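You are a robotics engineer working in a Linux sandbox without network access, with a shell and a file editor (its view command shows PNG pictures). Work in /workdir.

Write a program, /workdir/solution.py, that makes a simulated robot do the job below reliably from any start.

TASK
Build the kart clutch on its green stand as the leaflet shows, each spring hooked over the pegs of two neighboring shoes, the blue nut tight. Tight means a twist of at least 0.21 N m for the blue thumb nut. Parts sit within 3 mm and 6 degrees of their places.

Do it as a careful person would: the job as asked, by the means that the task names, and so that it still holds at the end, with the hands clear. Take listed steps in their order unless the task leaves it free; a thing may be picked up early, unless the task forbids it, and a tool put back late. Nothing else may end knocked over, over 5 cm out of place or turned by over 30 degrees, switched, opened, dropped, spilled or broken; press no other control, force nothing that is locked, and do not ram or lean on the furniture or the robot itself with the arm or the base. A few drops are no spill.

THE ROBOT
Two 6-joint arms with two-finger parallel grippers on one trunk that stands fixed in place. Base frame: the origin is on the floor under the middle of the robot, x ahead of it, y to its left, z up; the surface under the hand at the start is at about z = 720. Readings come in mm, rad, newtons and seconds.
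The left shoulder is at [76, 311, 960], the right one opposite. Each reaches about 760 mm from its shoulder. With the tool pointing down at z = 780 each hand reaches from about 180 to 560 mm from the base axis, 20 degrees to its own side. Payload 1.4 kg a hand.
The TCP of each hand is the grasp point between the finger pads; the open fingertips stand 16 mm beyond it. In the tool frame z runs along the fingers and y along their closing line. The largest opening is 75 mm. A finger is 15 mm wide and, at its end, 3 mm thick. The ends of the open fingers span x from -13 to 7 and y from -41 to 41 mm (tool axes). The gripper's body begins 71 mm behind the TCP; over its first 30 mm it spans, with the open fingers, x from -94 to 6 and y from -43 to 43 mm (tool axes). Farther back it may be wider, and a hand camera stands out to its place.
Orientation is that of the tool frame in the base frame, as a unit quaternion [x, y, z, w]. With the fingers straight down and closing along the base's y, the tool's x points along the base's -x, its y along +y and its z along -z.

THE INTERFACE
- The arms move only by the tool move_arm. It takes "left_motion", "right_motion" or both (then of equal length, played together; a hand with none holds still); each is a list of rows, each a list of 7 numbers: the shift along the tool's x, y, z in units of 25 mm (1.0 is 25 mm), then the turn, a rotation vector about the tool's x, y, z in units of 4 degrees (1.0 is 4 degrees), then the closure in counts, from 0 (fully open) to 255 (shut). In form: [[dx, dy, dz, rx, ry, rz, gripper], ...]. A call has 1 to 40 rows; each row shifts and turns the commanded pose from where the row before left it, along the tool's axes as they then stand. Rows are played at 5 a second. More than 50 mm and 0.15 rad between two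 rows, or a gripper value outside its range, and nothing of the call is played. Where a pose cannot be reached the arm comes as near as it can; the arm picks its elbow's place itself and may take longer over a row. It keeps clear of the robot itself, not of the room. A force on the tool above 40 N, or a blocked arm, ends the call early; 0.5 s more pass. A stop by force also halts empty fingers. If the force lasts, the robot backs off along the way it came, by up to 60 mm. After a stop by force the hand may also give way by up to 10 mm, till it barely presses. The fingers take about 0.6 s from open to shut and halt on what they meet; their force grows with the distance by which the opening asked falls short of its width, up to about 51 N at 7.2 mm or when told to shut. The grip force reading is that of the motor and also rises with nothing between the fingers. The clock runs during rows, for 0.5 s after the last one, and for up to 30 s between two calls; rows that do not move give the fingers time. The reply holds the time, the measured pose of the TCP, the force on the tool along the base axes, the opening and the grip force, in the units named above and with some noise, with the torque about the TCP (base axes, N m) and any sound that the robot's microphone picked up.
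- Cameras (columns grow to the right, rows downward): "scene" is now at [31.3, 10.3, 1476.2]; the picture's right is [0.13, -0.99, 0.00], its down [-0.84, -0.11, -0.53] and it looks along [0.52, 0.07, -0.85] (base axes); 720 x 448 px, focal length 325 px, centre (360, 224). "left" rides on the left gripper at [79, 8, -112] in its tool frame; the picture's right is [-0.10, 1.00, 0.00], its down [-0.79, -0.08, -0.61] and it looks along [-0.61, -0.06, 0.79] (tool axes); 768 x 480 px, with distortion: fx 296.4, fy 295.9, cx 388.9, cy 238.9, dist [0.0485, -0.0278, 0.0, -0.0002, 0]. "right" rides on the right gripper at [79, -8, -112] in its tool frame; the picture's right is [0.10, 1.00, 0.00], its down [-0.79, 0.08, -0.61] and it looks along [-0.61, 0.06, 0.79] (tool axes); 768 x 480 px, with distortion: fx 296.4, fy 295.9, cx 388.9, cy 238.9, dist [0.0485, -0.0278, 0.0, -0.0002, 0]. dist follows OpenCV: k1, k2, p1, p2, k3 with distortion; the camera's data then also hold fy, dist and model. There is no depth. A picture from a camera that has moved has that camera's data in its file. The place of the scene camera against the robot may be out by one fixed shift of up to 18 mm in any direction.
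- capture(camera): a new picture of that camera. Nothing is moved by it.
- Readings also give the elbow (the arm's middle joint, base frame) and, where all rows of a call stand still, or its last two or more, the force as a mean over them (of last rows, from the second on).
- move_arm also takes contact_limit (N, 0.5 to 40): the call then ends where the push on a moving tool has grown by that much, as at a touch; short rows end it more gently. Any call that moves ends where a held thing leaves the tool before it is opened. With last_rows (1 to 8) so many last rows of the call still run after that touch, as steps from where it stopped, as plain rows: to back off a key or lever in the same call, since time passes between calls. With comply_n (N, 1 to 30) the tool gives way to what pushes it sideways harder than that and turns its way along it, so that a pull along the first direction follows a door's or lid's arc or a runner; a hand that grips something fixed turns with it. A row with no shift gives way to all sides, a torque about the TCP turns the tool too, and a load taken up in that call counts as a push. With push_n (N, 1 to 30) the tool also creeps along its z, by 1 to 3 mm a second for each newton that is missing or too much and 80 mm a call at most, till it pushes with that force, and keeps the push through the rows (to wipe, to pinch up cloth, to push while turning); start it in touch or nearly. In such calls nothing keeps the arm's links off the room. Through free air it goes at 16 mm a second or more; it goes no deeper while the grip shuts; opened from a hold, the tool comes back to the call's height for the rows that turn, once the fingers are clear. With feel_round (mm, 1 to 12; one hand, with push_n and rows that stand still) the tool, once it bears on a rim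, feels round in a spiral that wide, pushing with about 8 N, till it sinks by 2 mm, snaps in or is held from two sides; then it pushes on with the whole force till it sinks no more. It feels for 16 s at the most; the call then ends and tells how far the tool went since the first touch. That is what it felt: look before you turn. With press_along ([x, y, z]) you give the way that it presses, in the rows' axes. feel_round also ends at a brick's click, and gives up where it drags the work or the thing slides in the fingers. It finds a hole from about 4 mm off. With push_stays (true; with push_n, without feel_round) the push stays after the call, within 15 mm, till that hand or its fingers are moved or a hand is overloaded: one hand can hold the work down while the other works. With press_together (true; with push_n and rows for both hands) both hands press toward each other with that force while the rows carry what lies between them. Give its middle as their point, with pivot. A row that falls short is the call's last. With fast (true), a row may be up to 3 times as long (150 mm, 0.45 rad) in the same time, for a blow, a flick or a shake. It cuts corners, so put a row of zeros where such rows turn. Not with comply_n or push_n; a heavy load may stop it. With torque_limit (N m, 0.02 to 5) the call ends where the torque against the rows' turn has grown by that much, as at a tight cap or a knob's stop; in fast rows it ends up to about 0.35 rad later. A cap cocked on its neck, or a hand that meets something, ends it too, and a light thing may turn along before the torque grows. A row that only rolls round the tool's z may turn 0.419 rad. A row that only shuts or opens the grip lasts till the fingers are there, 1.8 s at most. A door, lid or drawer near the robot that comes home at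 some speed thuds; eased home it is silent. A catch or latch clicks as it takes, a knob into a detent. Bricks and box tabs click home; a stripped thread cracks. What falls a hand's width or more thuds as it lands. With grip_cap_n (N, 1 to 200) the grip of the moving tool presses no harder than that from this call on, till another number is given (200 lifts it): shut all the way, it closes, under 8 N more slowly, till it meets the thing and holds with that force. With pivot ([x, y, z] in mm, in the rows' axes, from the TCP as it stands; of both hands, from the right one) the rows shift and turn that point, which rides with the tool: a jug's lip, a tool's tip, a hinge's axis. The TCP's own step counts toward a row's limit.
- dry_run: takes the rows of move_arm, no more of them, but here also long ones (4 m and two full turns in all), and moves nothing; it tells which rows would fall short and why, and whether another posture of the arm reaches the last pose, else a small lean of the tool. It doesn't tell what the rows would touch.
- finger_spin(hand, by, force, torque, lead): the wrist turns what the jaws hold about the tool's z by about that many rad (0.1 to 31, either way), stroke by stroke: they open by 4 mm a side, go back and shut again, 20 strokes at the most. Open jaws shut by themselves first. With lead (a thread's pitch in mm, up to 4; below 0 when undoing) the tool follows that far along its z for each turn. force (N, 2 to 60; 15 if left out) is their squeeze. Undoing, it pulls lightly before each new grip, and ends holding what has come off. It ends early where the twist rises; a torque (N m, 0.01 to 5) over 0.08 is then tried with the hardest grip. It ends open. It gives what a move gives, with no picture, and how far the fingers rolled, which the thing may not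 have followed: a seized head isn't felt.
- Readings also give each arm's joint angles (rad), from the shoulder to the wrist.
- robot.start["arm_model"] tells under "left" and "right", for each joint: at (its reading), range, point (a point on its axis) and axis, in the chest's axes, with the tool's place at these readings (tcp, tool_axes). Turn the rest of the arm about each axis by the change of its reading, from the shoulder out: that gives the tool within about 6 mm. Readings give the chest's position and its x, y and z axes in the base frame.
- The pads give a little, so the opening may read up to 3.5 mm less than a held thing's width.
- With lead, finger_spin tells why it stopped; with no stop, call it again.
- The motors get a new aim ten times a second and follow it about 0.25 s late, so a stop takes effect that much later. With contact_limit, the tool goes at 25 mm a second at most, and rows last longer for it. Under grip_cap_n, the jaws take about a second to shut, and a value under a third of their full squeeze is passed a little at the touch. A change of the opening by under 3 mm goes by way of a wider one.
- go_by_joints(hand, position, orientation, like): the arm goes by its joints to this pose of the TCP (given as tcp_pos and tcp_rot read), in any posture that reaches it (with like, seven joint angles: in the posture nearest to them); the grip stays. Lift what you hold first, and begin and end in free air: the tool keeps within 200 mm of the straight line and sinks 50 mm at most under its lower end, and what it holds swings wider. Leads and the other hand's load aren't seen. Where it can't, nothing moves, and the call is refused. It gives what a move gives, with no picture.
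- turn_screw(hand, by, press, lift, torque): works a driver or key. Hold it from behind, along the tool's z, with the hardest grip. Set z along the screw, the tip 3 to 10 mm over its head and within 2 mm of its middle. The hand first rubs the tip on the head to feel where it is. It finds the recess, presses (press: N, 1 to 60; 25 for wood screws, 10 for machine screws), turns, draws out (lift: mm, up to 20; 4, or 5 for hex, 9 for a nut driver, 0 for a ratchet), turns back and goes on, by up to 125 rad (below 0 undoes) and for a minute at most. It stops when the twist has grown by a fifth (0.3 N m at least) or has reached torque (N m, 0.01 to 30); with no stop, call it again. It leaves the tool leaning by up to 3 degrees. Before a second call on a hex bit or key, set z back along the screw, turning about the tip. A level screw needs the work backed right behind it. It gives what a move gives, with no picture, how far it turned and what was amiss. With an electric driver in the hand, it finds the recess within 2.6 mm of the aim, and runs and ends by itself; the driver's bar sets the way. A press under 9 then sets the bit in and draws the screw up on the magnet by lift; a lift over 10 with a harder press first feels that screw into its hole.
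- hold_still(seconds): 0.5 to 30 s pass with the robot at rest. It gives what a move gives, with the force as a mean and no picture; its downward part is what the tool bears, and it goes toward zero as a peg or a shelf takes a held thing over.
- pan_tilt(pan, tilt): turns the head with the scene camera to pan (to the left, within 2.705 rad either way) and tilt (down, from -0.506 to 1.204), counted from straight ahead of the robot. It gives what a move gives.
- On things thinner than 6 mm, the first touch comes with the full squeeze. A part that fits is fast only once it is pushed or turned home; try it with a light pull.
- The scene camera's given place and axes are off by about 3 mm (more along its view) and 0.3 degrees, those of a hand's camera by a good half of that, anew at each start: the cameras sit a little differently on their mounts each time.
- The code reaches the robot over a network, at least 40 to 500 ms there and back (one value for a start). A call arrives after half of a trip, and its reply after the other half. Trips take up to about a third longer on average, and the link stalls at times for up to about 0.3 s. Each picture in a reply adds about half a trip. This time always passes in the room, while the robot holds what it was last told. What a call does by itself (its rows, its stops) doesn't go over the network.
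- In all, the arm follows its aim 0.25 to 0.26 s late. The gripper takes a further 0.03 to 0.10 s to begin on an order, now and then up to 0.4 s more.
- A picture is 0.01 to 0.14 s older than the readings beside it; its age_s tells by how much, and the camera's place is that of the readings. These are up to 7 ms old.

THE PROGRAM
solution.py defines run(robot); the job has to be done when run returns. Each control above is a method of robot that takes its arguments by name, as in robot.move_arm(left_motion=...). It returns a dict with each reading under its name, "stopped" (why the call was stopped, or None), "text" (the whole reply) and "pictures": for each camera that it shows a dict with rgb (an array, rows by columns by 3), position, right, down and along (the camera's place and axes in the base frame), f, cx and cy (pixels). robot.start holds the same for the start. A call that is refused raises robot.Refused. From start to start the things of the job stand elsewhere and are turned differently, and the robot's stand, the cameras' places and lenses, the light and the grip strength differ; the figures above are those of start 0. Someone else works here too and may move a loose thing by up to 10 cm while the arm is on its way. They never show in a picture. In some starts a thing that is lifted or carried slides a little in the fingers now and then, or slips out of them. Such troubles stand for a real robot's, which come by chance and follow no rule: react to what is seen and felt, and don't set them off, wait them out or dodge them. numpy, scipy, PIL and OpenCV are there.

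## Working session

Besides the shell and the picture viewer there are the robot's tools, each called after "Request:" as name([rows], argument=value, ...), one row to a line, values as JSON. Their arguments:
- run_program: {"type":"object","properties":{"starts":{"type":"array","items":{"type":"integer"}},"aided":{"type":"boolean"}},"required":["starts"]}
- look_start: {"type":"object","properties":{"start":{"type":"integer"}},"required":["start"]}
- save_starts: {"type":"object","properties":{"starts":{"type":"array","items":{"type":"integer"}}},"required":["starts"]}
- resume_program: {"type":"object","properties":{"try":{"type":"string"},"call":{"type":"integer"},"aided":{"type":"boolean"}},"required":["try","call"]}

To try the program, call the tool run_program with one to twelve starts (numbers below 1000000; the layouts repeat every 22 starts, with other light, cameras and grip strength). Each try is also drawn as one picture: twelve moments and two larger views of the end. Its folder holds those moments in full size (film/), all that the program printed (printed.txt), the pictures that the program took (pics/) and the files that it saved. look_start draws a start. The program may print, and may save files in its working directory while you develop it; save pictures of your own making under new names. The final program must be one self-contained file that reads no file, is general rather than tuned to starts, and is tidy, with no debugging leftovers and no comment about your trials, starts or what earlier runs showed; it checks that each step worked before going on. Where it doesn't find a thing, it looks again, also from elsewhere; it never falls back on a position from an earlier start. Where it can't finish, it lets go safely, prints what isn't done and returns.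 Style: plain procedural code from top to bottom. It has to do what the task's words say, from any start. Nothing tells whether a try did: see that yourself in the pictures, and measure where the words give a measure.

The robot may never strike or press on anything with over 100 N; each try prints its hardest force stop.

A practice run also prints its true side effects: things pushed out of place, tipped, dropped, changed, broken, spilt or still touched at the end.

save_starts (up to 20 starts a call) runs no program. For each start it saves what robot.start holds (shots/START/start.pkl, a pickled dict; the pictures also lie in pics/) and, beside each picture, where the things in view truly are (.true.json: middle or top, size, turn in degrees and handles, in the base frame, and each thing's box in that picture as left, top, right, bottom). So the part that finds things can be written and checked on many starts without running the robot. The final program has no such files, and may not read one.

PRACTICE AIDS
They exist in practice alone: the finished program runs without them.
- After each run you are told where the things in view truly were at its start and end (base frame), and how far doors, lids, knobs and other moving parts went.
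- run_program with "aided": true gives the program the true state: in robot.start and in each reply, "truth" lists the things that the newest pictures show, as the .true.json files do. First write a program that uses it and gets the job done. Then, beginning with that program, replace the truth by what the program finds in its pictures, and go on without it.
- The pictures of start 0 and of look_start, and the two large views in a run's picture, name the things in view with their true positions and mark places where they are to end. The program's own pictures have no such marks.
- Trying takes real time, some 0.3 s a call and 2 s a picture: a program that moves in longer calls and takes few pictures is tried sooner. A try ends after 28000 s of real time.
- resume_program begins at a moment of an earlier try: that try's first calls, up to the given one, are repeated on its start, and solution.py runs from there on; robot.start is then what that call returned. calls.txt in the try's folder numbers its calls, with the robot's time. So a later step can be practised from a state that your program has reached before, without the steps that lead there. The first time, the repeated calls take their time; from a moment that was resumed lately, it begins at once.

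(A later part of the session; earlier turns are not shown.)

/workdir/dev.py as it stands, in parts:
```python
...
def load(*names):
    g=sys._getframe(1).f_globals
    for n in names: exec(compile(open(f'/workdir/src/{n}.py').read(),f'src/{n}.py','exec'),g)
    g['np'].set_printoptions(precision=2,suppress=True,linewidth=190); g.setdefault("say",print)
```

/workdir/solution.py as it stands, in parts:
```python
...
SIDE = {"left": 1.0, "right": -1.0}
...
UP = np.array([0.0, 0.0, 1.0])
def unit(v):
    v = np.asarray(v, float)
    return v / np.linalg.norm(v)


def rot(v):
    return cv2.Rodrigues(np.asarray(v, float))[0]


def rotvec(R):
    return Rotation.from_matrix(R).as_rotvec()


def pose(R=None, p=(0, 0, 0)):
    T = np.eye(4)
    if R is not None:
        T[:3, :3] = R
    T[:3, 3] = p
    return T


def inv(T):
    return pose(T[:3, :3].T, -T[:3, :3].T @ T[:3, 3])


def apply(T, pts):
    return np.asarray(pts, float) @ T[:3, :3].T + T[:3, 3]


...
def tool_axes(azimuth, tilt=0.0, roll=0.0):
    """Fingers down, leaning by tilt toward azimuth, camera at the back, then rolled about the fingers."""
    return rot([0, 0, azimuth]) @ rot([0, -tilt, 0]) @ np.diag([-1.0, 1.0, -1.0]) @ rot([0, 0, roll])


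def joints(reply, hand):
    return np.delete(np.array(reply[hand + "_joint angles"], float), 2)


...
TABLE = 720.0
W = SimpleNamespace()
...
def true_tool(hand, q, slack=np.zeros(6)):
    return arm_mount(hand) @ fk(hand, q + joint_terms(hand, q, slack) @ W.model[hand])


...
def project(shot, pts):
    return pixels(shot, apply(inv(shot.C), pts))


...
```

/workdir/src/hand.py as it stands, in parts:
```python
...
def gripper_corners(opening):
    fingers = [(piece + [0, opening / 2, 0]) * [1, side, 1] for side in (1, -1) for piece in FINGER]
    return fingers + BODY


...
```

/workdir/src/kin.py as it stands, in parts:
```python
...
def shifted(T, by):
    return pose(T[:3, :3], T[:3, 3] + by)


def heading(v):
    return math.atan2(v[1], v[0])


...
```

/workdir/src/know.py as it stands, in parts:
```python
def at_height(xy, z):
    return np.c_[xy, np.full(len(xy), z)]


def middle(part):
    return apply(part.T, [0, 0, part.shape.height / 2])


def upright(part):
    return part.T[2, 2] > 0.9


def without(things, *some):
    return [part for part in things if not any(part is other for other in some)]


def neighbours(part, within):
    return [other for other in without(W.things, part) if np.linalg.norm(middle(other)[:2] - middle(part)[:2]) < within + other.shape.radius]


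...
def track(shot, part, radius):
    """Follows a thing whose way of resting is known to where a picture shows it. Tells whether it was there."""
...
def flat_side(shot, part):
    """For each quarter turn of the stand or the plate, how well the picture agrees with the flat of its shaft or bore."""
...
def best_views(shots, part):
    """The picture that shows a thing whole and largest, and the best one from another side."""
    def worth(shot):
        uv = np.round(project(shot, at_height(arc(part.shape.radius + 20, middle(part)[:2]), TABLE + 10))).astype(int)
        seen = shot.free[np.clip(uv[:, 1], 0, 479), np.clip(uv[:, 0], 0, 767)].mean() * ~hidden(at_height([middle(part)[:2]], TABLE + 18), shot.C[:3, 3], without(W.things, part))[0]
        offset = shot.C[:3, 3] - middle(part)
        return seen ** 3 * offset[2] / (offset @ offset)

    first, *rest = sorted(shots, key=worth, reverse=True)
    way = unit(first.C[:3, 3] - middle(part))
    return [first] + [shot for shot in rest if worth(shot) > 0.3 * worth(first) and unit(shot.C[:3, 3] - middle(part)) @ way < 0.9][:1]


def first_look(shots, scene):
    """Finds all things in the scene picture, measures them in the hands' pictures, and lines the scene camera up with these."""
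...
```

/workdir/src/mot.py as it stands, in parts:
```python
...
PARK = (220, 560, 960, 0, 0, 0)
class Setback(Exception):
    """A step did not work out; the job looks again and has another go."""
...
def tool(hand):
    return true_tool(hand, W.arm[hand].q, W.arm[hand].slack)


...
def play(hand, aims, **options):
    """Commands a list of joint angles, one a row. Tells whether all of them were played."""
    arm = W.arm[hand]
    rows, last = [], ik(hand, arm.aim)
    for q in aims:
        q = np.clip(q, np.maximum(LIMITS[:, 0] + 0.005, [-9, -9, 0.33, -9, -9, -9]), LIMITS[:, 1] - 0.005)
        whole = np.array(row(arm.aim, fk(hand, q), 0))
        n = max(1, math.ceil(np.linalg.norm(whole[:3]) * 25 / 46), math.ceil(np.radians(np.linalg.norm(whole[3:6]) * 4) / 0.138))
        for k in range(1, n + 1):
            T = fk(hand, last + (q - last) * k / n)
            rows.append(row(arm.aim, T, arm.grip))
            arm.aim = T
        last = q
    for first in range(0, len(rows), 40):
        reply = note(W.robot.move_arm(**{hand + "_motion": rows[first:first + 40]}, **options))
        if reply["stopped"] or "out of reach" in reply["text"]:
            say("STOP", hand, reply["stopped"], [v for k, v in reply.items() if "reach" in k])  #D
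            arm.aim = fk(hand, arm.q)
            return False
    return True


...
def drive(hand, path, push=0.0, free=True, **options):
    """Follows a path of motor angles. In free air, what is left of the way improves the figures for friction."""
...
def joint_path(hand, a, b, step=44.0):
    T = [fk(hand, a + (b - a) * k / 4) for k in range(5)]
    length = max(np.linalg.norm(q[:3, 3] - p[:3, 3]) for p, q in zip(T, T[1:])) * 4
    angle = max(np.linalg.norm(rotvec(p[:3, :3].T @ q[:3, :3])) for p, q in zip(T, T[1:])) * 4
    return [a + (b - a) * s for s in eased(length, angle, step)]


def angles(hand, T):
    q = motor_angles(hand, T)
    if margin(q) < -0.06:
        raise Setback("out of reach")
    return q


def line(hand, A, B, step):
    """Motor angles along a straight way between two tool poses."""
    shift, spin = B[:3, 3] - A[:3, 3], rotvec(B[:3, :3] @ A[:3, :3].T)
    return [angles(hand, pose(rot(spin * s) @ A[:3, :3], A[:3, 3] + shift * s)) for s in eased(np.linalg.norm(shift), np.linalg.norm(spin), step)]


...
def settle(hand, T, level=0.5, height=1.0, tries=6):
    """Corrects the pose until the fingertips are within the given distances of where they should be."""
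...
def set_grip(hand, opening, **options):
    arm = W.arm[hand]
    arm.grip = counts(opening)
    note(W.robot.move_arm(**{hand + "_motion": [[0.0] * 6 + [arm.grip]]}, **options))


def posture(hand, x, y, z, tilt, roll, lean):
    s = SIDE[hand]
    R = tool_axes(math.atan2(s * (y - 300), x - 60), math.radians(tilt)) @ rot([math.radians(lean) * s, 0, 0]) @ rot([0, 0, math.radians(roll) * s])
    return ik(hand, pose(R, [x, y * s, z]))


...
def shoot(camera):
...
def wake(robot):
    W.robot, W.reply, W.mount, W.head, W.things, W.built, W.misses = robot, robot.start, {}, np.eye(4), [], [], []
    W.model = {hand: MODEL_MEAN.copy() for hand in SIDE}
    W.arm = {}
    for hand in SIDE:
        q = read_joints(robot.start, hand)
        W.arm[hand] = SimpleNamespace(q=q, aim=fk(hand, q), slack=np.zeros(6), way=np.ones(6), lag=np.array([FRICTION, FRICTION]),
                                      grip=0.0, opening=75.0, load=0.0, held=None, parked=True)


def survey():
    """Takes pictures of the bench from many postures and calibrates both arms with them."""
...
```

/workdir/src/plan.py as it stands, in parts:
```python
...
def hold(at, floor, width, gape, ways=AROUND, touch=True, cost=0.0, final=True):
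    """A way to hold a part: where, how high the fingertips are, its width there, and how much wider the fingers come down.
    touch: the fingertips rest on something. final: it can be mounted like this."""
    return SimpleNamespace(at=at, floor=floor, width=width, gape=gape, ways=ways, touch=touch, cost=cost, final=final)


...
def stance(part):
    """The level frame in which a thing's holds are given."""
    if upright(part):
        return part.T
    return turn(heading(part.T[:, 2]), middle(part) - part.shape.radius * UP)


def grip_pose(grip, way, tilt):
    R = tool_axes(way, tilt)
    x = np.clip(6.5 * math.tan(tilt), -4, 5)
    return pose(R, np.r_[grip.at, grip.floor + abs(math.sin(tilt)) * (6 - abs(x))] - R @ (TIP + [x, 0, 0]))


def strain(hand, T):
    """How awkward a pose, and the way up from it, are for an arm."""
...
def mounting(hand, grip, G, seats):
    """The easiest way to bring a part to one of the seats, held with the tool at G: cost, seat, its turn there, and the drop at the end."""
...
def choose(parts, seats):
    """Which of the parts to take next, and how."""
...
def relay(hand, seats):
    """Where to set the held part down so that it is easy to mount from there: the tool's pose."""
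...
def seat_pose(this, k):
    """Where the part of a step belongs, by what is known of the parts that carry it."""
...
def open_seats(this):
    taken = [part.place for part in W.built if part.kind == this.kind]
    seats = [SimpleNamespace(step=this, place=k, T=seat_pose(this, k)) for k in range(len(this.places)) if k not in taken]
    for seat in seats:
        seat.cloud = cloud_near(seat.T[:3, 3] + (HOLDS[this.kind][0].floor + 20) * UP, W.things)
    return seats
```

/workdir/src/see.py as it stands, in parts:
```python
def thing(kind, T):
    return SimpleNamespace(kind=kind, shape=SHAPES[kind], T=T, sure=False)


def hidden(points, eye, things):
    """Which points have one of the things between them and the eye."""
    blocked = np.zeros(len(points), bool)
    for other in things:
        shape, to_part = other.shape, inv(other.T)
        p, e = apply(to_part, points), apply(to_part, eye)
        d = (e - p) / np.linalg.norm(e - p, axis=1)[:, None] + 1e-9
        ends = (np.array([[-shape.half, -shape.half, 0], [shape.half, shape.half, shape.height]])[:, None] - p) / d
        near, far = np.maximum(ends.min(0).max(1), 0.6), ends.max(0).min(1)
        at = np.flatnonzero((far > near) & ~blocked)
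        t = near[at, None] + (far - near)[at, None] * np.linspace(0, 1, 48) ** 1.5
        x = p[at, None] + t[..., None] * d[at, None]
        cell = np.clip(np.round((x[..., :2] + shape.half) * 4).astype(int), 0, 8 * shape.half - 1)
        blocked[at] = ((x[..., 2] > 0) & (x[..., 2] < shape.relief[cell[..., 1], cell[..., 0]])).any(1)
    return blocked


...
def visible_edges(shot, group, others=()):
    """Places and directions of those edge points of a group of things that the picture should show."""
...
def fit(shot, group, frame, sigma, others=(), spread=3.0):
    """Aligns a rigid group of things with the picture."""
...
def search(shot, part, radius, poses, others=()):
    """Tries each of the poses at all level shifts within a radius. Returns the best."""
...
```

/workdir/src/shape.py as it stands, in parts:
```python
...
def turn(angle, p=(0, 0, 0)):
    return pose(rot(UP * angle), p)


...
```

View /workdir/v/a.png

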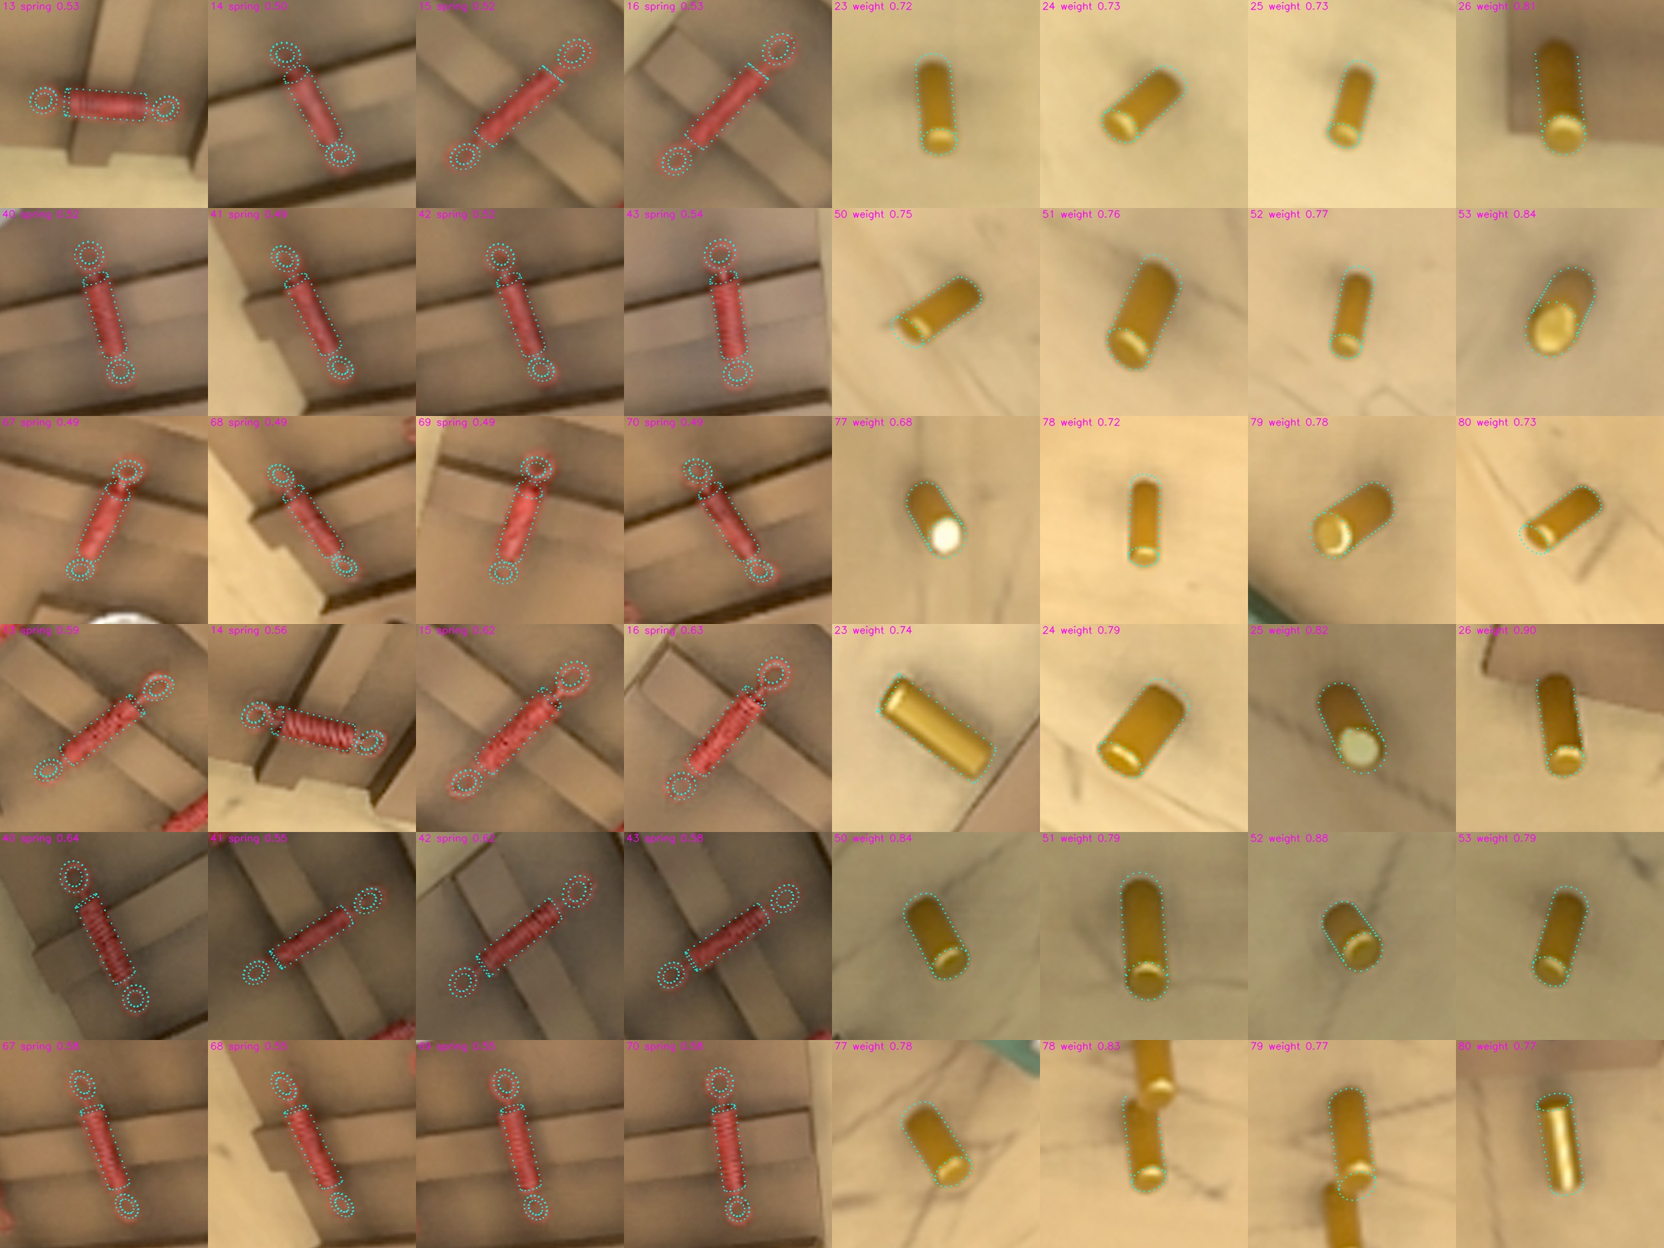

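```bash
cd /workdir; python3 - <<'E'
s=open('src/see.py').read()
old=s[s.index("    blocked = np.zeros(len(points), bool)"):s.index("        ends = ")]
new='''    blocked = np.zeros(len(points), bool)
    ways = (eye - points) / np.linalg.norm(eye - points, axis=1)[:, None]
    for other in things:
        shape, to_part = other.shape, inv(other.T)
        if not (np.linalg.norm(np.cross(ways, other.T[:3, 3] - eye), axis=1) < shape.radius + shape.height).any():
            continue
        p, d = apply(to_part, points), ways @ other.T[:3, :3] + 1e-9
'''
s=s.replace(old,new).replace("t = near[at, None] + (far - near)[at, None] * np.linspace(0, 1, 48) ** 1.5","t = near[at, None] + (far - near)[at, None] * STRIDES")
s=s.replace("def thing(kind, T):","STRIDES = np.linspace(0, 1, 48) ** 1.5\n\n\ndef thing(kind, T):")
open('src/see.py','w').write(s)
s=open('src/know.py').read()
s=s.replace("shot.C[:3, 3], without(W.things, part))[0]","shot.C[:3, 3], tall)[0]").replace("""    first, *rest = sorted(shots, key=worth, reverse=True)
    way = unit(first.C[:3, 3] - middle(part))
    return [first] + [shot for shot in rest if worth(shot) > 0.3 * worth(first) and unit(shot.C[:3, 3] - middle(part)) @ way < 0.9][:1]
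""","""    tall = [other for other in neighbours(part, 60) if other.shape.height > 30]
    worths = np.array([worth(shot) for shot in shots])
    first, *rest = [shots[k] for k in np.argsort(-worths) if worths[k] >= 0.3 * worths.max()]
    way = unit(first.C[:3, 3] - middle(part))
    return [first] + [shot for shot in rest if unit(shot.C[:3, 3] - middle(part)) @ way < 0.9][:1]
""")
open('src/know.py','w').write(s)
s=open('src/mot.py').read()
s=s.replace("W.things, W.built, W.misses = robot, robot.start, {}, np.eye(4), [], [], []","W.things, W.built, W.relays = robot, robot.start, {}, np.eye(4), [], [], 0")
s=s.replace('''        if reply["stopped"] or "out of reach" in reply["text"]:
            say("STOP", hand, reply["stopped"], [v for k, v in reply.items() if "reach" in k])  #D''','''        if reply["stopped"] or "out of reach" in reply["text"]:
            say("STOP", hand, reply["stopped"], reply["text"][:300])  #D''')
open('src/mot.py','w').write(s)
E
grep -n "reach" runs/00[2-7]*/calls.txt runs/00[2-7]*/printed.txt | head -8; head -5 runs/007_start2/calls.txt | cut -c1-250
cat > src/act.py <<'E'
def carried(hand):
    """The held part where the arm has it now."""
    arm = W.arm[hand]
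    arm.held.T = tool(hand) @ inv(arm.grasp)
    return arm.held


def headroom(hand, poses, gap=18.0):
    """How far each pose has to rise for the hand and its load to pass over all things near."""
    arm = W.arm[hand]
    points = np.vstack(gripper_corners(75) + ([apply(inv(arm.grasp), arm.held.shape.tops * [1, 1, 0])] if arm.held else []))
    tops = np.vstack([apply(part.T, part.shape.tops) for part in W.things])
    needs = []
    for T in poses:
        p = apply(T, points)
        near = tops[np.linalg.norm(tops[:, :2] - T[:2, 3], axis=1) < 260]
        needs.append(np.where(cdist(p[:, :2], near[:, :2]) < 50, near[:, 2], TABLE).max(1, initial=TABLE + 10) + gap - p[:, 2])
    return np.maximum(np.max(needs, 1), 0)


def travel(hand, T):
    """Goes straight up, across over all things, and stops above a pose, as low as is safe."""
    arm = W.arm[hand]
    for other in SIDE:
        if other != hand:
            park(other)
    arm.parked = False
    start = tool(hand)
    a, b = (shifted(P, rise * UP) for P, rise in zip((start, T), headroom(hand, (start, T))))
    poses = [a] + [true_tool(hand, q) for q in joint_path(hand, angles(hand, a), angles(hand, b), 40)]
    k = np.arange(len(poses))
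    rises = (headroom(hand, poses) - 22 * np.maximum(0, abs(k[:, None] - k) - 1)).max(1)
    poses = [shifted(P, max(rise, 0) * UP) for P, rise in zip(poses, rises)]
    path = line(hand, start, poses[0], 30) + [angles(hand, P) for P in poses[1:]]
    if rises[-1] > 3:
        path += line(hand, poses[-1], b, 25)
    if not drive(hand, path):
        raise Setback("the arm was stopped on its way")


def park(hand):
    if not W.arm[hand].parked:
        travel(hand, true_tool(hand, posture(hand, *PARK)))
        W.arm[hand].parked = True


def view_pose(hand, target, distance, azimuth, tilt):
    R = tool_axes(azimuth, tilt)
    return pose(R, target - R @ apply(W.mount[hand], unit([0, -0.35, 1]) * distance))


def inspect(target, distance, count):
    """Pictures of a place from as steeply above as the arms can get, each from another side."""
    views = []
    for hand, azimuth, tilt in itertools.product(SIDE, AROUND[::2], TILTS[:-2]):
        T = view_pose(hand, target, distance, azimuth, tilt)
        cost = strain(hand, T) + 3 * tilt + 0.5 * W.arm[hand].parked
        if cost < math.inf:
            views.append((cost, hand, T, unit(apply(T, W.mount[hand][:3, 3]) - target)))
    shots = []
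    while views and len(shots) < count:
        _, hand, T, way = min(views, key=lambda view: view[0])
        W.arm[hand].grip = 0.0
        travel(hand, T)
        shots.append(shoot(hand))
        views = [(cost + 3 * (other != hand), other, T, w) for cost, other, T, w in views if w @ way < 0.88]
    return shots


def orient(part):
    """Looks closely at the stand or the plate to see on which side its flat is."""
    scores = 0
    for shot in inspect(apply(part.T, [0, 0, part.shape.prisms[2].high]), 150, 2):
        if not track(shot, part, 6):
            part.sure = False
            raise Setback("the %s is not where it was" % part.kind)
        scores = scores + flat_side(shot, part)
    say("flat", part.kind, scores, math.degrees(heading(part.T[:, 0])))  #D
    part.T = part.T @ turn(QUARTERS[np.argmax(scores)])
    part.oriented = True


def measure_held(hand, shot, loose=False):
    """Fits the held part to a picture. Tells how well that agrees."""
    arm = W.arm[hand]
    part, T = carried(hand), tool(hand)
    frame = turn(heading(T[:, 1]) - math.pi / 2, apply(T, TIP))
    spin = 0.03 if KINDS[part.kind].period else 1e-3
    move, agree = fit(shot, [part], frame, [2.5, 0.4, 1.0, 0.005, 0.01, spin] if not loose else [5, 0.5, 5, 0.01, 0.2, 2 * spin], spread=7.0 if loose else 4.0)
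    change = inv(frame) @ move @ frame  #D
    say("  held", "%.2f" % agree, change[:3, 3], np.degrees(rotvec(change[:3, :3])), "opening", arm.opening)  #D
    show(shot, [thing(part.kind, move @ part.T)], (), "held %.2f" % agree)  #D
    if agree > 0.3:
        arm.grasp = inv(move @ part.T) @ T
    return agree


def pick(plan, seats):
    """Takes a part from the bench."""
    hand, part = plan.hand, plan.part
    arm = W.arm[hand]

    def grasp_pose(rise):
        return shifted(stance(part) @ grip_pose(plan.grip, plan.way, plan.tilt), rise * UP)

    arm.grip = 0.0
    travel(hand, grasp_pose(30))
    shot = shoot(hand)
    if not track(shot, part, 8):
        part.sure = False
        raise Setback("the %s is not where it was" % part.kind)
    for other in without(neighbours(part, 60), *W.built):
        track(shot, other, 0)
    set_grip(hand, plan.grip.width + plan.grip.gape)
    move(hand, grasp_pose(14))
    if not track(shoot(hand), part, 0):
        part.sure = False
        raise Setback("the %s is not where it was" % part.kind)
    settle(hand, grasp_pose(10), 0.9, 3)
    if plan.grip.touch:
        move(hand, grasp_pose(-2), 8, free=False)
    else:
        move(hand, grasp_pose(0), 8)
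    say("  down", apply(tool(hand), TIP) - apply(grasp_pose(0), TIP))  #D
    set_grip(hand, 0)
    say("  grip", arm.opening, plan.grip.width, W.reply[hand + "_grasp_force"], apply(tool(hand), TIP) - apply(grasp_pose(0), TIP))  #D
    if not -4.5 < arm.opening - plan.grip.width < 2:
        set_grip(hand, plan.grip.width + plan.grip.gape)
        part.sure = False
        raise Setback("the fingers missed the %s" % part.kind)
    arm.standing = upright(part)
    if not arm.standing and part.T[:3, 2] @ tool(hand)[:3, 2] > 0:
        part.T = part.T @ pose(rot([math.pi, 0, 0]), [0, 0, part.shape.height])
    arm.held, arm.hold, arm.tilt, arm.grasp, arm.load = part, plan.grip, plan.tilt, inv(part.T) @ grasp_pose(0), 9.81 * KINDS[part.kind].mass
    W.things = without(W.things, part)
    move(hand, grasp_pose(25), 10)
    measure_held(hand, shoot(hand))


def let_go(hand, opening):
    arm = W.arm[hand]
    part = carried(hand)
    arm.held, arm.load = None, 0.0
    W.things.append(part)
    set_grip(hand, opening)
    return part


def set_down(hand, T):
    """Puts the held part on the bench."""
    arm = W.arm[hand]
    T = shifted(T, max(0, -arm.hold.floor) * UP)
    travel(hand, T)
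    move(hand, shifted(T, 6 * UP))
    move(hand, shifted(T, -2.5 * UP), 5, free=False)
    say("  set down", apply(tool(hand), TIP) - apply(T, TIP))  #D
    part = let_go(hand, arm.hold.width + 12)
    if upright(part):
        part.T = turn(heading(part.T[:, 0]), np.r_[part.T[:2, 3], TABLE])
    move(hand, shifted(T, 25 * UP), 10)


def measure_stand(hand, shot):
    """Fits the stand with all that is on it to a picture. Tells how well that agrees."""
    stand = W.built[0]
    held = [carried(hand)] if W.arm[hand].held else []
    frame = turn(heading(stand.T[:, 0]), apply(stand.T, [0, 0, 60]))
    level = shifted(frame, -60 * UP) @ inv(stand.T)
    move, agree = fit(shot, [thing(part.kind, level @ part.T) for part in W.built], frame, [3, 3, 1.5, 0.004, 0.004, 0.01], held + without(neighbours(stand, 120), *W.built), 4.0)
    if agree > 0.25:
        for part in W.built:
            part.T = move @ level @ part.T
    change = inv(frame) @ move @ frame  #D
    say("  stand", "%.2f" % agree, stand.T[:3, 3], change[:3, 3], np.degrees(rotvec(change[:3, :3])))  #D
    show(shot, W.built, held, "stand %.2f" % agree, 640)  #D
    return agree


def mount(hand, plan):
    """Brings the held part to its seat and lets go of it."""
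    arm, this = W.arm[hand], plan.seat.step

    def goal(rise):
        return shifted(seat_pose(this, plan.seat.place) @ turn(plan.turn), rise * UP) @ arm.grasp

    def off(rise=0):
        return carried(hand).T[:3, 3] - seat_pose(this, plan.seat.place)[:3, 3] - rise * UP

    travel(hand, goal(this.depth + 5))
    for rise in (this.depth + 6, this.depth + 3):
        shot = shoot(hand)
        measure_stand(hand, shot)
        measure_held(hand, shot)
        move(hand, goal(rise), 12)
    for _ in range(12):
        settle(hand, goal(this.depth + 2), 0.4, 1.5, 3)
        before = off(this.depth)
        move(hand, goal(this.depth - 6), 3, free=False)
        say("  peck", before, off(this.depth))  #D
        if off(this.depth)[2] < -2.5:
            break
        move(hand, goal(this.depth + 2), 5)
    else:
        raise Setback("the %s does not go on" % this.kind)
    move(hand, goal(plan.drop or -3), 8, free=False)
    say("  slid", off(), plan.drop)  #D
    part = let_go(hand, arm.hold.width + 5)
    part.T, part.place = seat_pose(this, plan.seat.place) @ turn(plan.turn), plan.seat.place
    W.built.append(part)
    move(hand, shifted(tool(hand), 25 * UP), 10)
    measure_stand(hand, shoot(hand))


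def deliver(hand, seats):
    arm = W.arm[hand]
    plan = mounting(hand, arm.hold, arm.grasp, seats) if arm.hold.final else SimpleNamespace(cost=math.inf)
    if plan.cost + (arm.tilt / 0.6) ** 2 < 6 + 2 * W.relays:
        say("mount", arm.held.kind, plan.seat.place, "cost %.1f" % plan.cost, "psi %.0f" % (math.degrees(heading((plan.seat.T @ turn(plan.turn) @ arm.grasp)[:, 1])) - 90))  #D
        mount(hand, plan)
        W.relays = 0
    else:
        say("relay", arm.held.kind, plan.cost)  #D
        W.relays += 1
        set_down(hand, relay(hand, seats))


def advance(this):
    seats = open_seats(this)
    for hand, arm in W.arm.items():
        if arm.held:
            return deliver(hand, seats)
    parts = [part for part in without(W.things, *W.built) if part.kind == this.kind]
    if this.kind == "plate" and not parts[0].oriented:
        orient(parts[0])
    plan = choose(parts, seats)
    say("pick", this.kind, plan.part.T[:3, 3], plan.hand, "w", plan.grip.width, "tilt %.0f way %.0f cost %.1f" % (math.degrees(plan.tilt), math.degrees(plan.way), plan.cost))  #D
    pick(plan, seats)


def begin(robot):
    wake(robot)
    shots = survey()
    robot.pan_tilt(pan=0.1, tilt=1.0)
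    first_look(shots, shoot("scene"))
    W.built = W.things[:1]
    orient(W.built[0])


def run(robot):
    robot = harness(robot)  #D
    if not restore(robot):  #D
        begin(robot)
    for this in STEPS:
        while open_seats(this):
            checkpoint(this)  #D
            advance(this)
E
sed -i 's/T=T, sure=False)/T=T, sure=False, oriented=False)/' src/see.py
cat > src/dbg.py <<'E'
import pickle, os, time, glob, traceback
np.set_printoptions(precision=2, suppress=True, linewidth=190)
TILES = []
DEV = SimpleNamespace(calls=0, n=0, live=False)
def say(*a): print('%4.0f' % (W.reply['t'] if hasattr(W, 'reply') else 0), *a)
def show(s, group, others=(), label='', size=320, around=None):
    P = visible_edges(s, group, others)[0]
    uv = project(s, P) if len(P) > 3 else project(s, np.array([middle(g) for g in group]))
    box = uv if around is None else project(s, apply(group[0].T, at_height(arc(14), around)))
    c = (box.min(0) + box.max(0)) / 2; h = max((box.max(0) - box.min(0)).max() / 2 + 10, 25); sc = size / 2 / h
    M = np.array([[sc, 0, size / 2 - sc * c[0]], [0, sc, size / 2 - sc * c[1]]])
    im = cv2.warpAffine(np.asarray(s.rgb, np.uint8), M, (size, size), flags=cv2.INTER_CUBIC); im = (255 * (im / 255.) ** .7).astype(np.uint8)
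    for p in (uv @ M[:, :2].T + M[:, 2])[:len(P)]: cv2.circle(im, tuple(np.round(p * 16).astype(int)), 9, (0, 255, 255), -1, cv2.LINE_AA, 4)
    cv2.putText(im, '%d t%d %s' % (len(TILES), W.reply['t'] if hasattr(W, 'reply') else 0, label), (3, 14), 0, .5, (255, 0, 255), 1, cv2.LINE_AA)
    TILES.append(cv2.imencode('.jpg', im[..., ::-1], [1, 85])[1]); LABELS.append((W.reply['t'] if hasattr(W, 'reply') else 0, label))
LABELS = []
def tiles(name, T=None, cols=6, size=320):
    t = [cv2.resize(cv2.imdecode(x, 1), (size, size), interpolation=cv2.INTER_AREA) for x in (TILES if T is None else T)]; t += [0 * t[0]] * (-len(t) % cols)
    cv2.imwrite(name, np.vstack([np.hstack(t[i:i + cols]) for i in range(0, len(t), cols)]))
class Proxy:
    def __init__(self, robot): self.r = robot; self.start = robot.start; self.Refused = robot.Refused
    def __getattr__(self, name):
        def call(**kw):
            out = getattr(self.r, name)(**kw); DEV.calls += 1; DEV.last = out; return out
        return call
def harness(robot): return Proxy(robot)
def flat_state():
    index = list(W.things) + [a.held for a in W.arm.values() if a.held]
    at = lambda p: next(i for i, o in enumerate(index) if o is p)
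    s = {k: v for k, v in vars(W).items() if k not in ('robot', 'reply', 'things', 'built', 'arm')}
    arms = {h: {**vars(a), 'held': at(a.held) if a.held else None} for h, a in W.arm.items()}
    return s, [{k: v for k, v in vars(p).items() if k != 'shape'} for p in index], len(W.things), [at(p) for p in W.built], arms
def unflatten(state):
    s, parts, n, built, arms = state
    vars(W).update(s); index = [thing(p['kind'], p['T']) for p in parts]
    for a, p in zip(index, parts): vars(a).update(p)
    W.things, W.built = index[:n], [index[i] for i in built]
    W.arm = {h: SimpleNamespace(**{**a, 'held': None if a['held'] is None else index[a['held']]}) for h, a in arms.items()}
CKS = []
def checkpoint(this):
    last = getattr(DEV, 'last', W.reply)
    CKS.append(pickle.dumps((DEV.calls, last['t'], [joints(last, h) for h in SIDE], flat_state()))); say('#', DEV.calls, this.kind)
    if this.kind == globals().get('STOP_AT'): raise SystemExit
def restore(robot):
    if robot.start['t'] < 1: return False
    calls, t, q, state = min((pickle.loads(c) for c in RESUME), key=lambda c: abs(c[1] - robot.start['t']))
    unflatten(state); W.robot, W.reply, DEV.calls = robot, robot.start, calls
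    say('resumed', calls, t, robot.start['t'], [abs(a - joints(robot.start, h)).max() for a, h in zip(q, SIDE)])
    return True
if 'run' in globals():
    real_run = run
    def run(robot):
        try: real_run(robot)
        except SystemExit: pass
        except Exception: print(traceback.format_exc())
        finally:
            say('end, cpu %.0f' % time.process_time()); pickle.dump((CKS, TILES, LABELS), open('dev.pkl', 'wb'))
E
cat > mk.sh <<'E'
#!/usr/bin/env python3
# mk.sh [final] [stop=kind] [resume=run:call] [extra=file]
import sys,pickle,py_compile
opt=dict((a.split('=')+[''])[:2] for a in sys.argv[1:])
parts=[open(f'/workdir/src/{n}.py').read().strip('\n') for n in 'kin cal shape hand see find mot know plan act job'.split() if __import__('os').path.exists(f'/workdir/src/{n}.py')]
if 'extra' in opt: parts.append(open(f"/workdir/src/{opt['extra']}.py").read())
s='\n\n\n'.join(parts)+'\n'
if 'final' in opt:
    out=[]
    for l in s.split('\n'):
        if l.endswith('#D'): continue
        out.append(l[4:-len('  #U')] if l.endswith('  #U') else l)
    s='\n'.join(out)
else:
    s+='\n\n'+open('/workdir/src/dbg.py').read()+f"STOP_AT={opt.get('stop')!r}\n"
    if 'resume' in opt:
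        r,c=opt['resume'].split(':');cks=pickle.load(open(f'/workdir/runs/{r}/dev.pkl','rb'))[0]
        s+='RESUME=%r\n'%[k for k in cks if pickle.loads(k)[0]==int(c)]
open('/workdir/solution.py','w').write(s);py_compile.compile('/workdir/solution.py',doraise=True)
E
cat > tl.py <<'E'
# tl.py run t0 t1 [filter] [cols] [size] : sheet of overlay tiles
import sys,pickle,cv2,numpy as np,re,glob
out=[];a=sys.argv;size=int(a[6]) if len(a)>6 else 320;cols=int(a[5]) if len(a)>5 else 5
for f in sorted(sum([glob.glob(f'runs/{r}/dev.pkl') for r in a[1].split(',')],[])):
    _,T,L=pickle.load(open(f,'rb'))
    out+=[cv2.resize(cv2.imdecode(x,1),(size,size),interpolation=cv2.INTER_AREA) for x,(t,l) in zip(T,L) if float(a[2])<=t<=float(a[3]) and re.search(a[4] if len(a)>4 else '',l)]
print(len(out));out=out[:cols*(1800//size)];out+=[0*out[0]]*(-len(out)%cols)
cv2.imwrite('v/a.png',np.vstack([np.hstack(out[i:i+cols]) for i in range(0,len(out),cols)]))
E
./mk.sh stop=weight
```

```text
runs/003_start0/printed.txt:148:{'stopped': None, 'text': 'left hand would fall short: row 1 (row 1: joint 4 at its end (1 is at the shoulder); short by 373.0 mm and 0.0 rad; no clear posture reaches the last pose from here)', 'left hand would fall short': 'row 1 (row 1: joint 4 at its end (1 is at the shoulder); short by 373.0 mm and 0.0 rad; no clear posture reaches the last pose from here)', 'truth': [{'name': 'black spacer', 'centre': [645.0, 170.0, 724.0], 'size': [30.0, 30.0, 8.0], 'yaw': 79.0, 'tilt': 0, 'foot_top_z': [720.0, 728.0]}, {'name': 'drive plate', 'centre': [281.0, 117.0, 729.0], 'size': [96.0, 96.0, 18.0], 'yaw': 153.0, 'tilt': 0, 'foot_top_z': [720.0, 738.0]}, {'name': 'clutch shoe', 'centre': [203.0, -167.0, 732.0], 'size': [32.0, 64.0, 24.0], 'yaw': 162.0, 'tilt': 0, 'foot_top_z':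 [720.0, 744.0]}, {'name': 'brass weight', 'centre': [593.0, 62.0, 732.0], 'size': [9.0, 9.0, 25.0], 'yaw': 81.0, 'tilt': 0, 'foot_top_z': [720.0, 745.0]}, {'name': 'red spring', 'centre': [415.0, -314.0, 735.0], 'size': [45.0, 8.0, 8.0], 'yaw': -57.0, 'tilt': 0, 'foot_top_z': [731.0, 739.0]}, {'name': 'clutch shoe', 'centre': [645.0, -75.0, 732.0], 'size': [32.0, 64.0, 24.0], 'yaw': -12.0, 'tilt': 0, 'foot_top_z': [720.0, 744.0]}, {'name': 'brass weight', 'centre': [724.0, -192.0, 732.0], 'size': [9.0, 9.0, 25.0], 'yaw': 175.0, 'tilt': 0, 'foot_top_z': [720.0, 745.0]}, {'name': 'red spring', 'centre': [457.0, -287.0, 735.0], 'size': [45.0, 8.0, 8.0], 'yaw': -57.0, 'tilt': 0, 'foot_top_z': [731.0, 739.0]}, {'name': 'clutch shoe', 'centre': [670.0, 49.0, 732.0], 'size': [32.0, 64.0, 24.0], 'yaw': -151.0, 'tilt': 0, 'foot_top_z': [720.0, 744.0]}, {'name': 'brass weight', 'centre': [371.0, -28.0, 732.0], 'size': [9.0, 9.0, 25.0], 'yaw': 152.0, 'tilt': 0, 'foot_top_z': [720.0, 745.0]}, {'name': 'red spring', 'centre': [499.0, -260.0, 735.0], 'size': [45.0, 8.0, 8.0], 'yaw': -57.0, 'tilt': 0, 'foot_top_z': [731.0, 739.0]}, {'name': 'clutch shoe', 'centre': [459.0, -47.0, 732.0], 'size': [32.0, 64.0, 24.0], 'yaw': 73.0, 'tilt': 0, 'foot_top_z': [720.0, 744.0]}, {'name': 'brass weight', 'centre': [621.0, -149.0, 732.0], 'size': [9.0, 9.0, 25.0], 'yaw': -118.0, 'tilt': 0, 'foot_top_z': [720.0, 745.0]}, {'name': 'red spring', 'centre': [541.0, -233.0, 735.0], 'size': [45.0, 8.0, 8.0], 'yaw': -57.0, 'tilt': 0, 'foot_top_z': [731.0, 739.0]}, {'name': 'bronze bush', 'centre': [633.0, 437.0, 740.0], 'size': [25.0, 25.0, 40.0], 'yaw': -106.0, 'tilt': 0, 'foot_top_z': [720.0, 760.0]}, {'name': 'gold grease guard', 'centre': [514.0, 549.0, 725.0], 'size': [92.0, 92.0, 10.0], 'yaw': 106.0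, 'tilt': 0, 'foot_top_z': [720.0, 730.0]}], 'pictures': {}}
runs/007_start2/printed.txt:15:unreach [ 0.44  1.28  0.29  1.52  1.56 -0.01]
runs/007_start2/printed.txt:20:unreach None
runs/007_start2/printed.txt:22:unreach None
1 3.5 s move_arm
2 6.1 s move_arm
3 7.8 s move_arm
4 7.9 s capture
5 10.0 s move_arm
```

Request:
run_program(starts=[2,5])

```text
start 2: the program ran to its end; ended at 120 s after 46 calls; force stops 0; side effects: none; picture: runs/008_start2/film.png
truly, at the start (base frame, mm): black spacer middle [353.0, 403.0, 724.0], turned 67.0 degrees; drive plate middle [322.0, 27.0, 729.0], turned 35.0 degrees; clutch shoe middle [550.0, -88.0, 732.0], turned -153.0 degrees; brass weight middle [563.0, -283.0, 736.0], turned -44.0 degrees; red spring middle [408.0, -232.0, 735.0], turned -89.0 degrees; clutch shoe middle [441.0, -101.0, 732.0], turned -15.0 degrees; red spring middle [458.0, -232.0, 735.0], turned -89.0 degrees; clutch shoe middle [435.0, -6.0, 732.0], turned 160.0 degrees; brass weight middle [634.0, -371.0, 732.0], turned -180.0 degrees; red spring middle [508.0, -231.0, 735.0], turned -89.0 degrees; clutch shoe middle [311.0, -139.0, 732.0], turned 170.0 degrees; red spring middle [558.0, -231.0, 735.0], turned -89.0 degrees; bronze bush middle [453.0, 478.0, 740.0], turned -125.0 degrees; gold grease guard middle [389.0, 266.0, 725.0], turned 138.0 degrees; clutch drum middle [609.0, 55.0, 745.0], turned 28.0 degrees; thrust washer middle [483.0, -279.0, 733.0], turned -89.0 degrees
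truly, at the end (base frame, mm): drive plate middle [322.0, 27.0, 729.0], turned 35.0 degrees; clutch shoe middle [550.0, -88.0, 732.0], turned -153.0 degrees; brass weight middle [563.0, -283.0, 736.0], turned -44.0 degrees; red spring middle [408.0, -232.0, 735.0], turned -89.0 degrees; clutch shoe middle [441.0, -101.0, 732.0], turned -15.0 degrees; brass weight middle [647.0, -94.0, 732.0], turned -25.0 degrees; red spring middle [458.0, -232.0, 735.0], turned -89.0 degrees; clutch shoe middle [435.0, -6.0, 732.0], turned 160.0 degrees; brass weight middle [634.0, -371.0, 732.0], turned -180.0 degrees; red spring middle [508.0, -231.0, 735.0], turned -89.0 degrees; clutch shoe middle [311.0, -139.0, 732.0], turned 170.0 degrees; brass weight middle [623.0, -278.0, 732.0], turned 138.0 degrees; red spring middle [558.0, -231.0, 735.0], turned -89.0 degrees; gold grease guard middle [389.0, 266.0, 725.0], turned 138.0 degrees; clutch drum middle [609.0, 55.0, 745.0], turned 28.0 degrees; thrust washer middle [483.0, -279.0, 733.0], turned -89.0 degrees
  43 mount left [ 1.33 -1.47 -0.15] 0.964033718344344
  79 mount right [-1.07 -0.32 -2.72] 0.972256461232309
  79 calibrated {'left': np.int64(9), 'right': np.int64(9)}
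  79 head [-20.4   -1.51  -0.62] -1.4419923159080996 [4.6, 1.8, 2.0, 2.2, 3.4, 0.9]
 120 flat stand [1.17 1.14 1.08 1.3 ] -0.8717129894471473
Traceback (most recent call last):
  File "solution.py", line 1568, in run
    try: real_run(robot)
         ~~~~~~~~^^^^^^^
  File "solution.py", line 1512, in run
    checkpoint(this)  #D
    ~~~~~~~~~~^^^^^^
  File "solution.py", line 1557, in checkpoint
    CKS.append(pickle.dumps((DEV.calls, last['t'], [joints(last, h) for h in SIDE], flat_state()))); say('#', DEV.calls, this.kind)
                                        ~~~~^^^^^
KeyError: 't'

 120 end, cpu 31

start 5: the program ran to its end; ended at 124 s after 46 calls; force stops 0; side effects: none; picture: runs/008_start5/film.png
truly, at the start (base frame, mm): black spacer middle [424.0, 318.0, 724.0], turned -102.0 degrees; drive plate middle [295.0, 137.0, 729.0], turned -157.0 degrees; clutch shoe middle [442.0, -108.0, 732.0], turned 66.0 degrees; red spring middle [415.0, -295.0, 735.0], turned -90.0 degrees; clutch shoe middle [435.0, -446.0, 732.0], turned 164.0 degrees; brass weight middle [706.0, -368.0, 732.0], turned -20.0 degrees; red spring middle [465.0, -295.0, 735.0], turned -90.0 degrees; clutch shoe middle [580.0, -98.0, 732.0], turned 109.0 degrees; brass weight middle [619.0, -21.0, 732.0], turned 38.0 degrees; red spring middle [515.0, -295.0, 735.0], turned -90.0 degrees; clutch shoe middle [246.0, -241.0, 732.0], turned -148.0 degrees; brass weight middle [376.0, -119.0, 732.0], turned 139.0 degrees; red spring middle [565.0, -295.0, 735.0], turned -90.0 degrees; bronze bush middle [545.0, 1.0, 740.0], turned 87.0 degrees; gold grease guard middle [267.0, 340.0, 725.0], turned -109.0 degrees; clutch drum middle [610.0, 178.0, 745.0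], turned -137.0 degrees
truly, at the end (base frame, mm): black spacer middle [424.0, 318.0, 724.0], turned -102.0 degrees; drive plate middle [295.0, 137.0, 729.0], turned -157.0 degrees; clutch shoe middle [442.0, -108.0, 732.0], turned 66.0 degrees; brass weight middle [616.0, -152.0, 732.0], turned -26.0 degrees; red spring middle [415.0, -295.0, 735.0], turned -90.0 degrees; clutch shoe middle [435.0, -446.0, 732.0], turned 164.0 degrees; brass weight middle [706.0, -368.0, 732.0], turned -20.0 degrees; red spring middle [465.0, -295.0, 735.0], turned -90.0 degrees; clutch shoe middle [580.0, -98.0, 732.0], turned 109.0 degrees; brass weight middle [619.0, -21.0, 732.0], turned 38.0 degrees; red spring middle [515.0, -295.0, 735.0], turned -90.0 degrees; clutch shoe middle [246.0, -241.0, 732.0], turned -148.0 degrees; brass weight middle [376.0, -119.0, 732.0], turned 139.0 degrees; red spring middle [565.0, -295.0, 735.0], turned -90.0 degrees; bronze bush middle [545.0, 1.0, 740.0], turned 87.0 degrees; gold grease guard middle [267.0, 340.0, 725.0], turned -109.0 degrees
  44 mount left [-0.69 -0.56  2.94] 0.9760865040357333
  82 mount right [ 0.35 -0.77 -0.37] 0.9690766207521863
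  82 calibrated {'left': np.int64(9), 'right': np.int64(9)}
  82 head [ 5.76 -2.98 -4.84] -0.07702719941705047 [1.8, 1.1, 1.5, 0.7, 0.7, 1.5]
 124 flat stand [1.13 1.33 1.12 1.16] 179.76107802211567
Traceback (most recent call last):
  File "solution.py", line 1568, in run
    try: real_run(robot)
         ~~~~~~~~^^^^^^^
  File "solution.py", line 1512, in run
    checkpoint(this)  #D
    ~~~~~~~~~~^^^^^^
  File "solution.py", line 1557, in checkpoint
    CKS.append(pickle.dumps((DEV.calls, last['t'], [joints(last, h) for h in SIDE], flat_state()))); say('#', DEV.calls, this.kind)
                                        ~~~~^^^^^
KeyError: 't'

 124 end, cpu 30
```

```bash
cd /workdir; python3 - <<'E'
s=open('src/dbg.py').read()
s=s.replace("def say(*a): print('%4.0f' % (W.reply['t'] if hasattr(W, 'reply') else 0), *a)","def say(*a): print('%4.0f' % (W.reply['t'] if hasattr(W, 'reply') else 0), *a, **({'file': DEV.log, 'flush': True} if DEV.live else {}))")
s=s.replace("def harness(robot): return Proxy(robot)","def harness(robot):\n    DEV.live = True; DEV.log = open('log.txt', 'w'); return Proxy(robot)")
s=s.replace("""    last = getattr(DEV, 'last', W.reply)
    CKS.append(pickle.dumps((DEV.calls, last['t'], [joints(last, h) for h in SIDE], flat_state())))""","""    CKS.append(pickle.dumps((DEV.calls, {k: v for k, v in W.reply.items() if k not in ('pictures', 'text', 'truth')}, flat_state())))""")
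old=s[s.index("def restore"):s.index("if 'run' in globals")]
s=s.replace(old,"""def restore(robot):
    if 'RESUME' not in globals(): return False
    DEV.calls, reply, state = pickle.loads(RESUME[0]); unflatten(state); W.robot, W.reply = robot, reply
    say('resumed', DEV.calls); return True
""")
s=s.replace("print(traceback.format_exc())","print(traceback.format_exc()[-700:]); say(traceback.format_exc())")
open('src/dbg.py','w').write(s)
E
./mk.sh stop=weight; python3 tl.py '008*' 100 130 flat 8 220
```

```text
16
```

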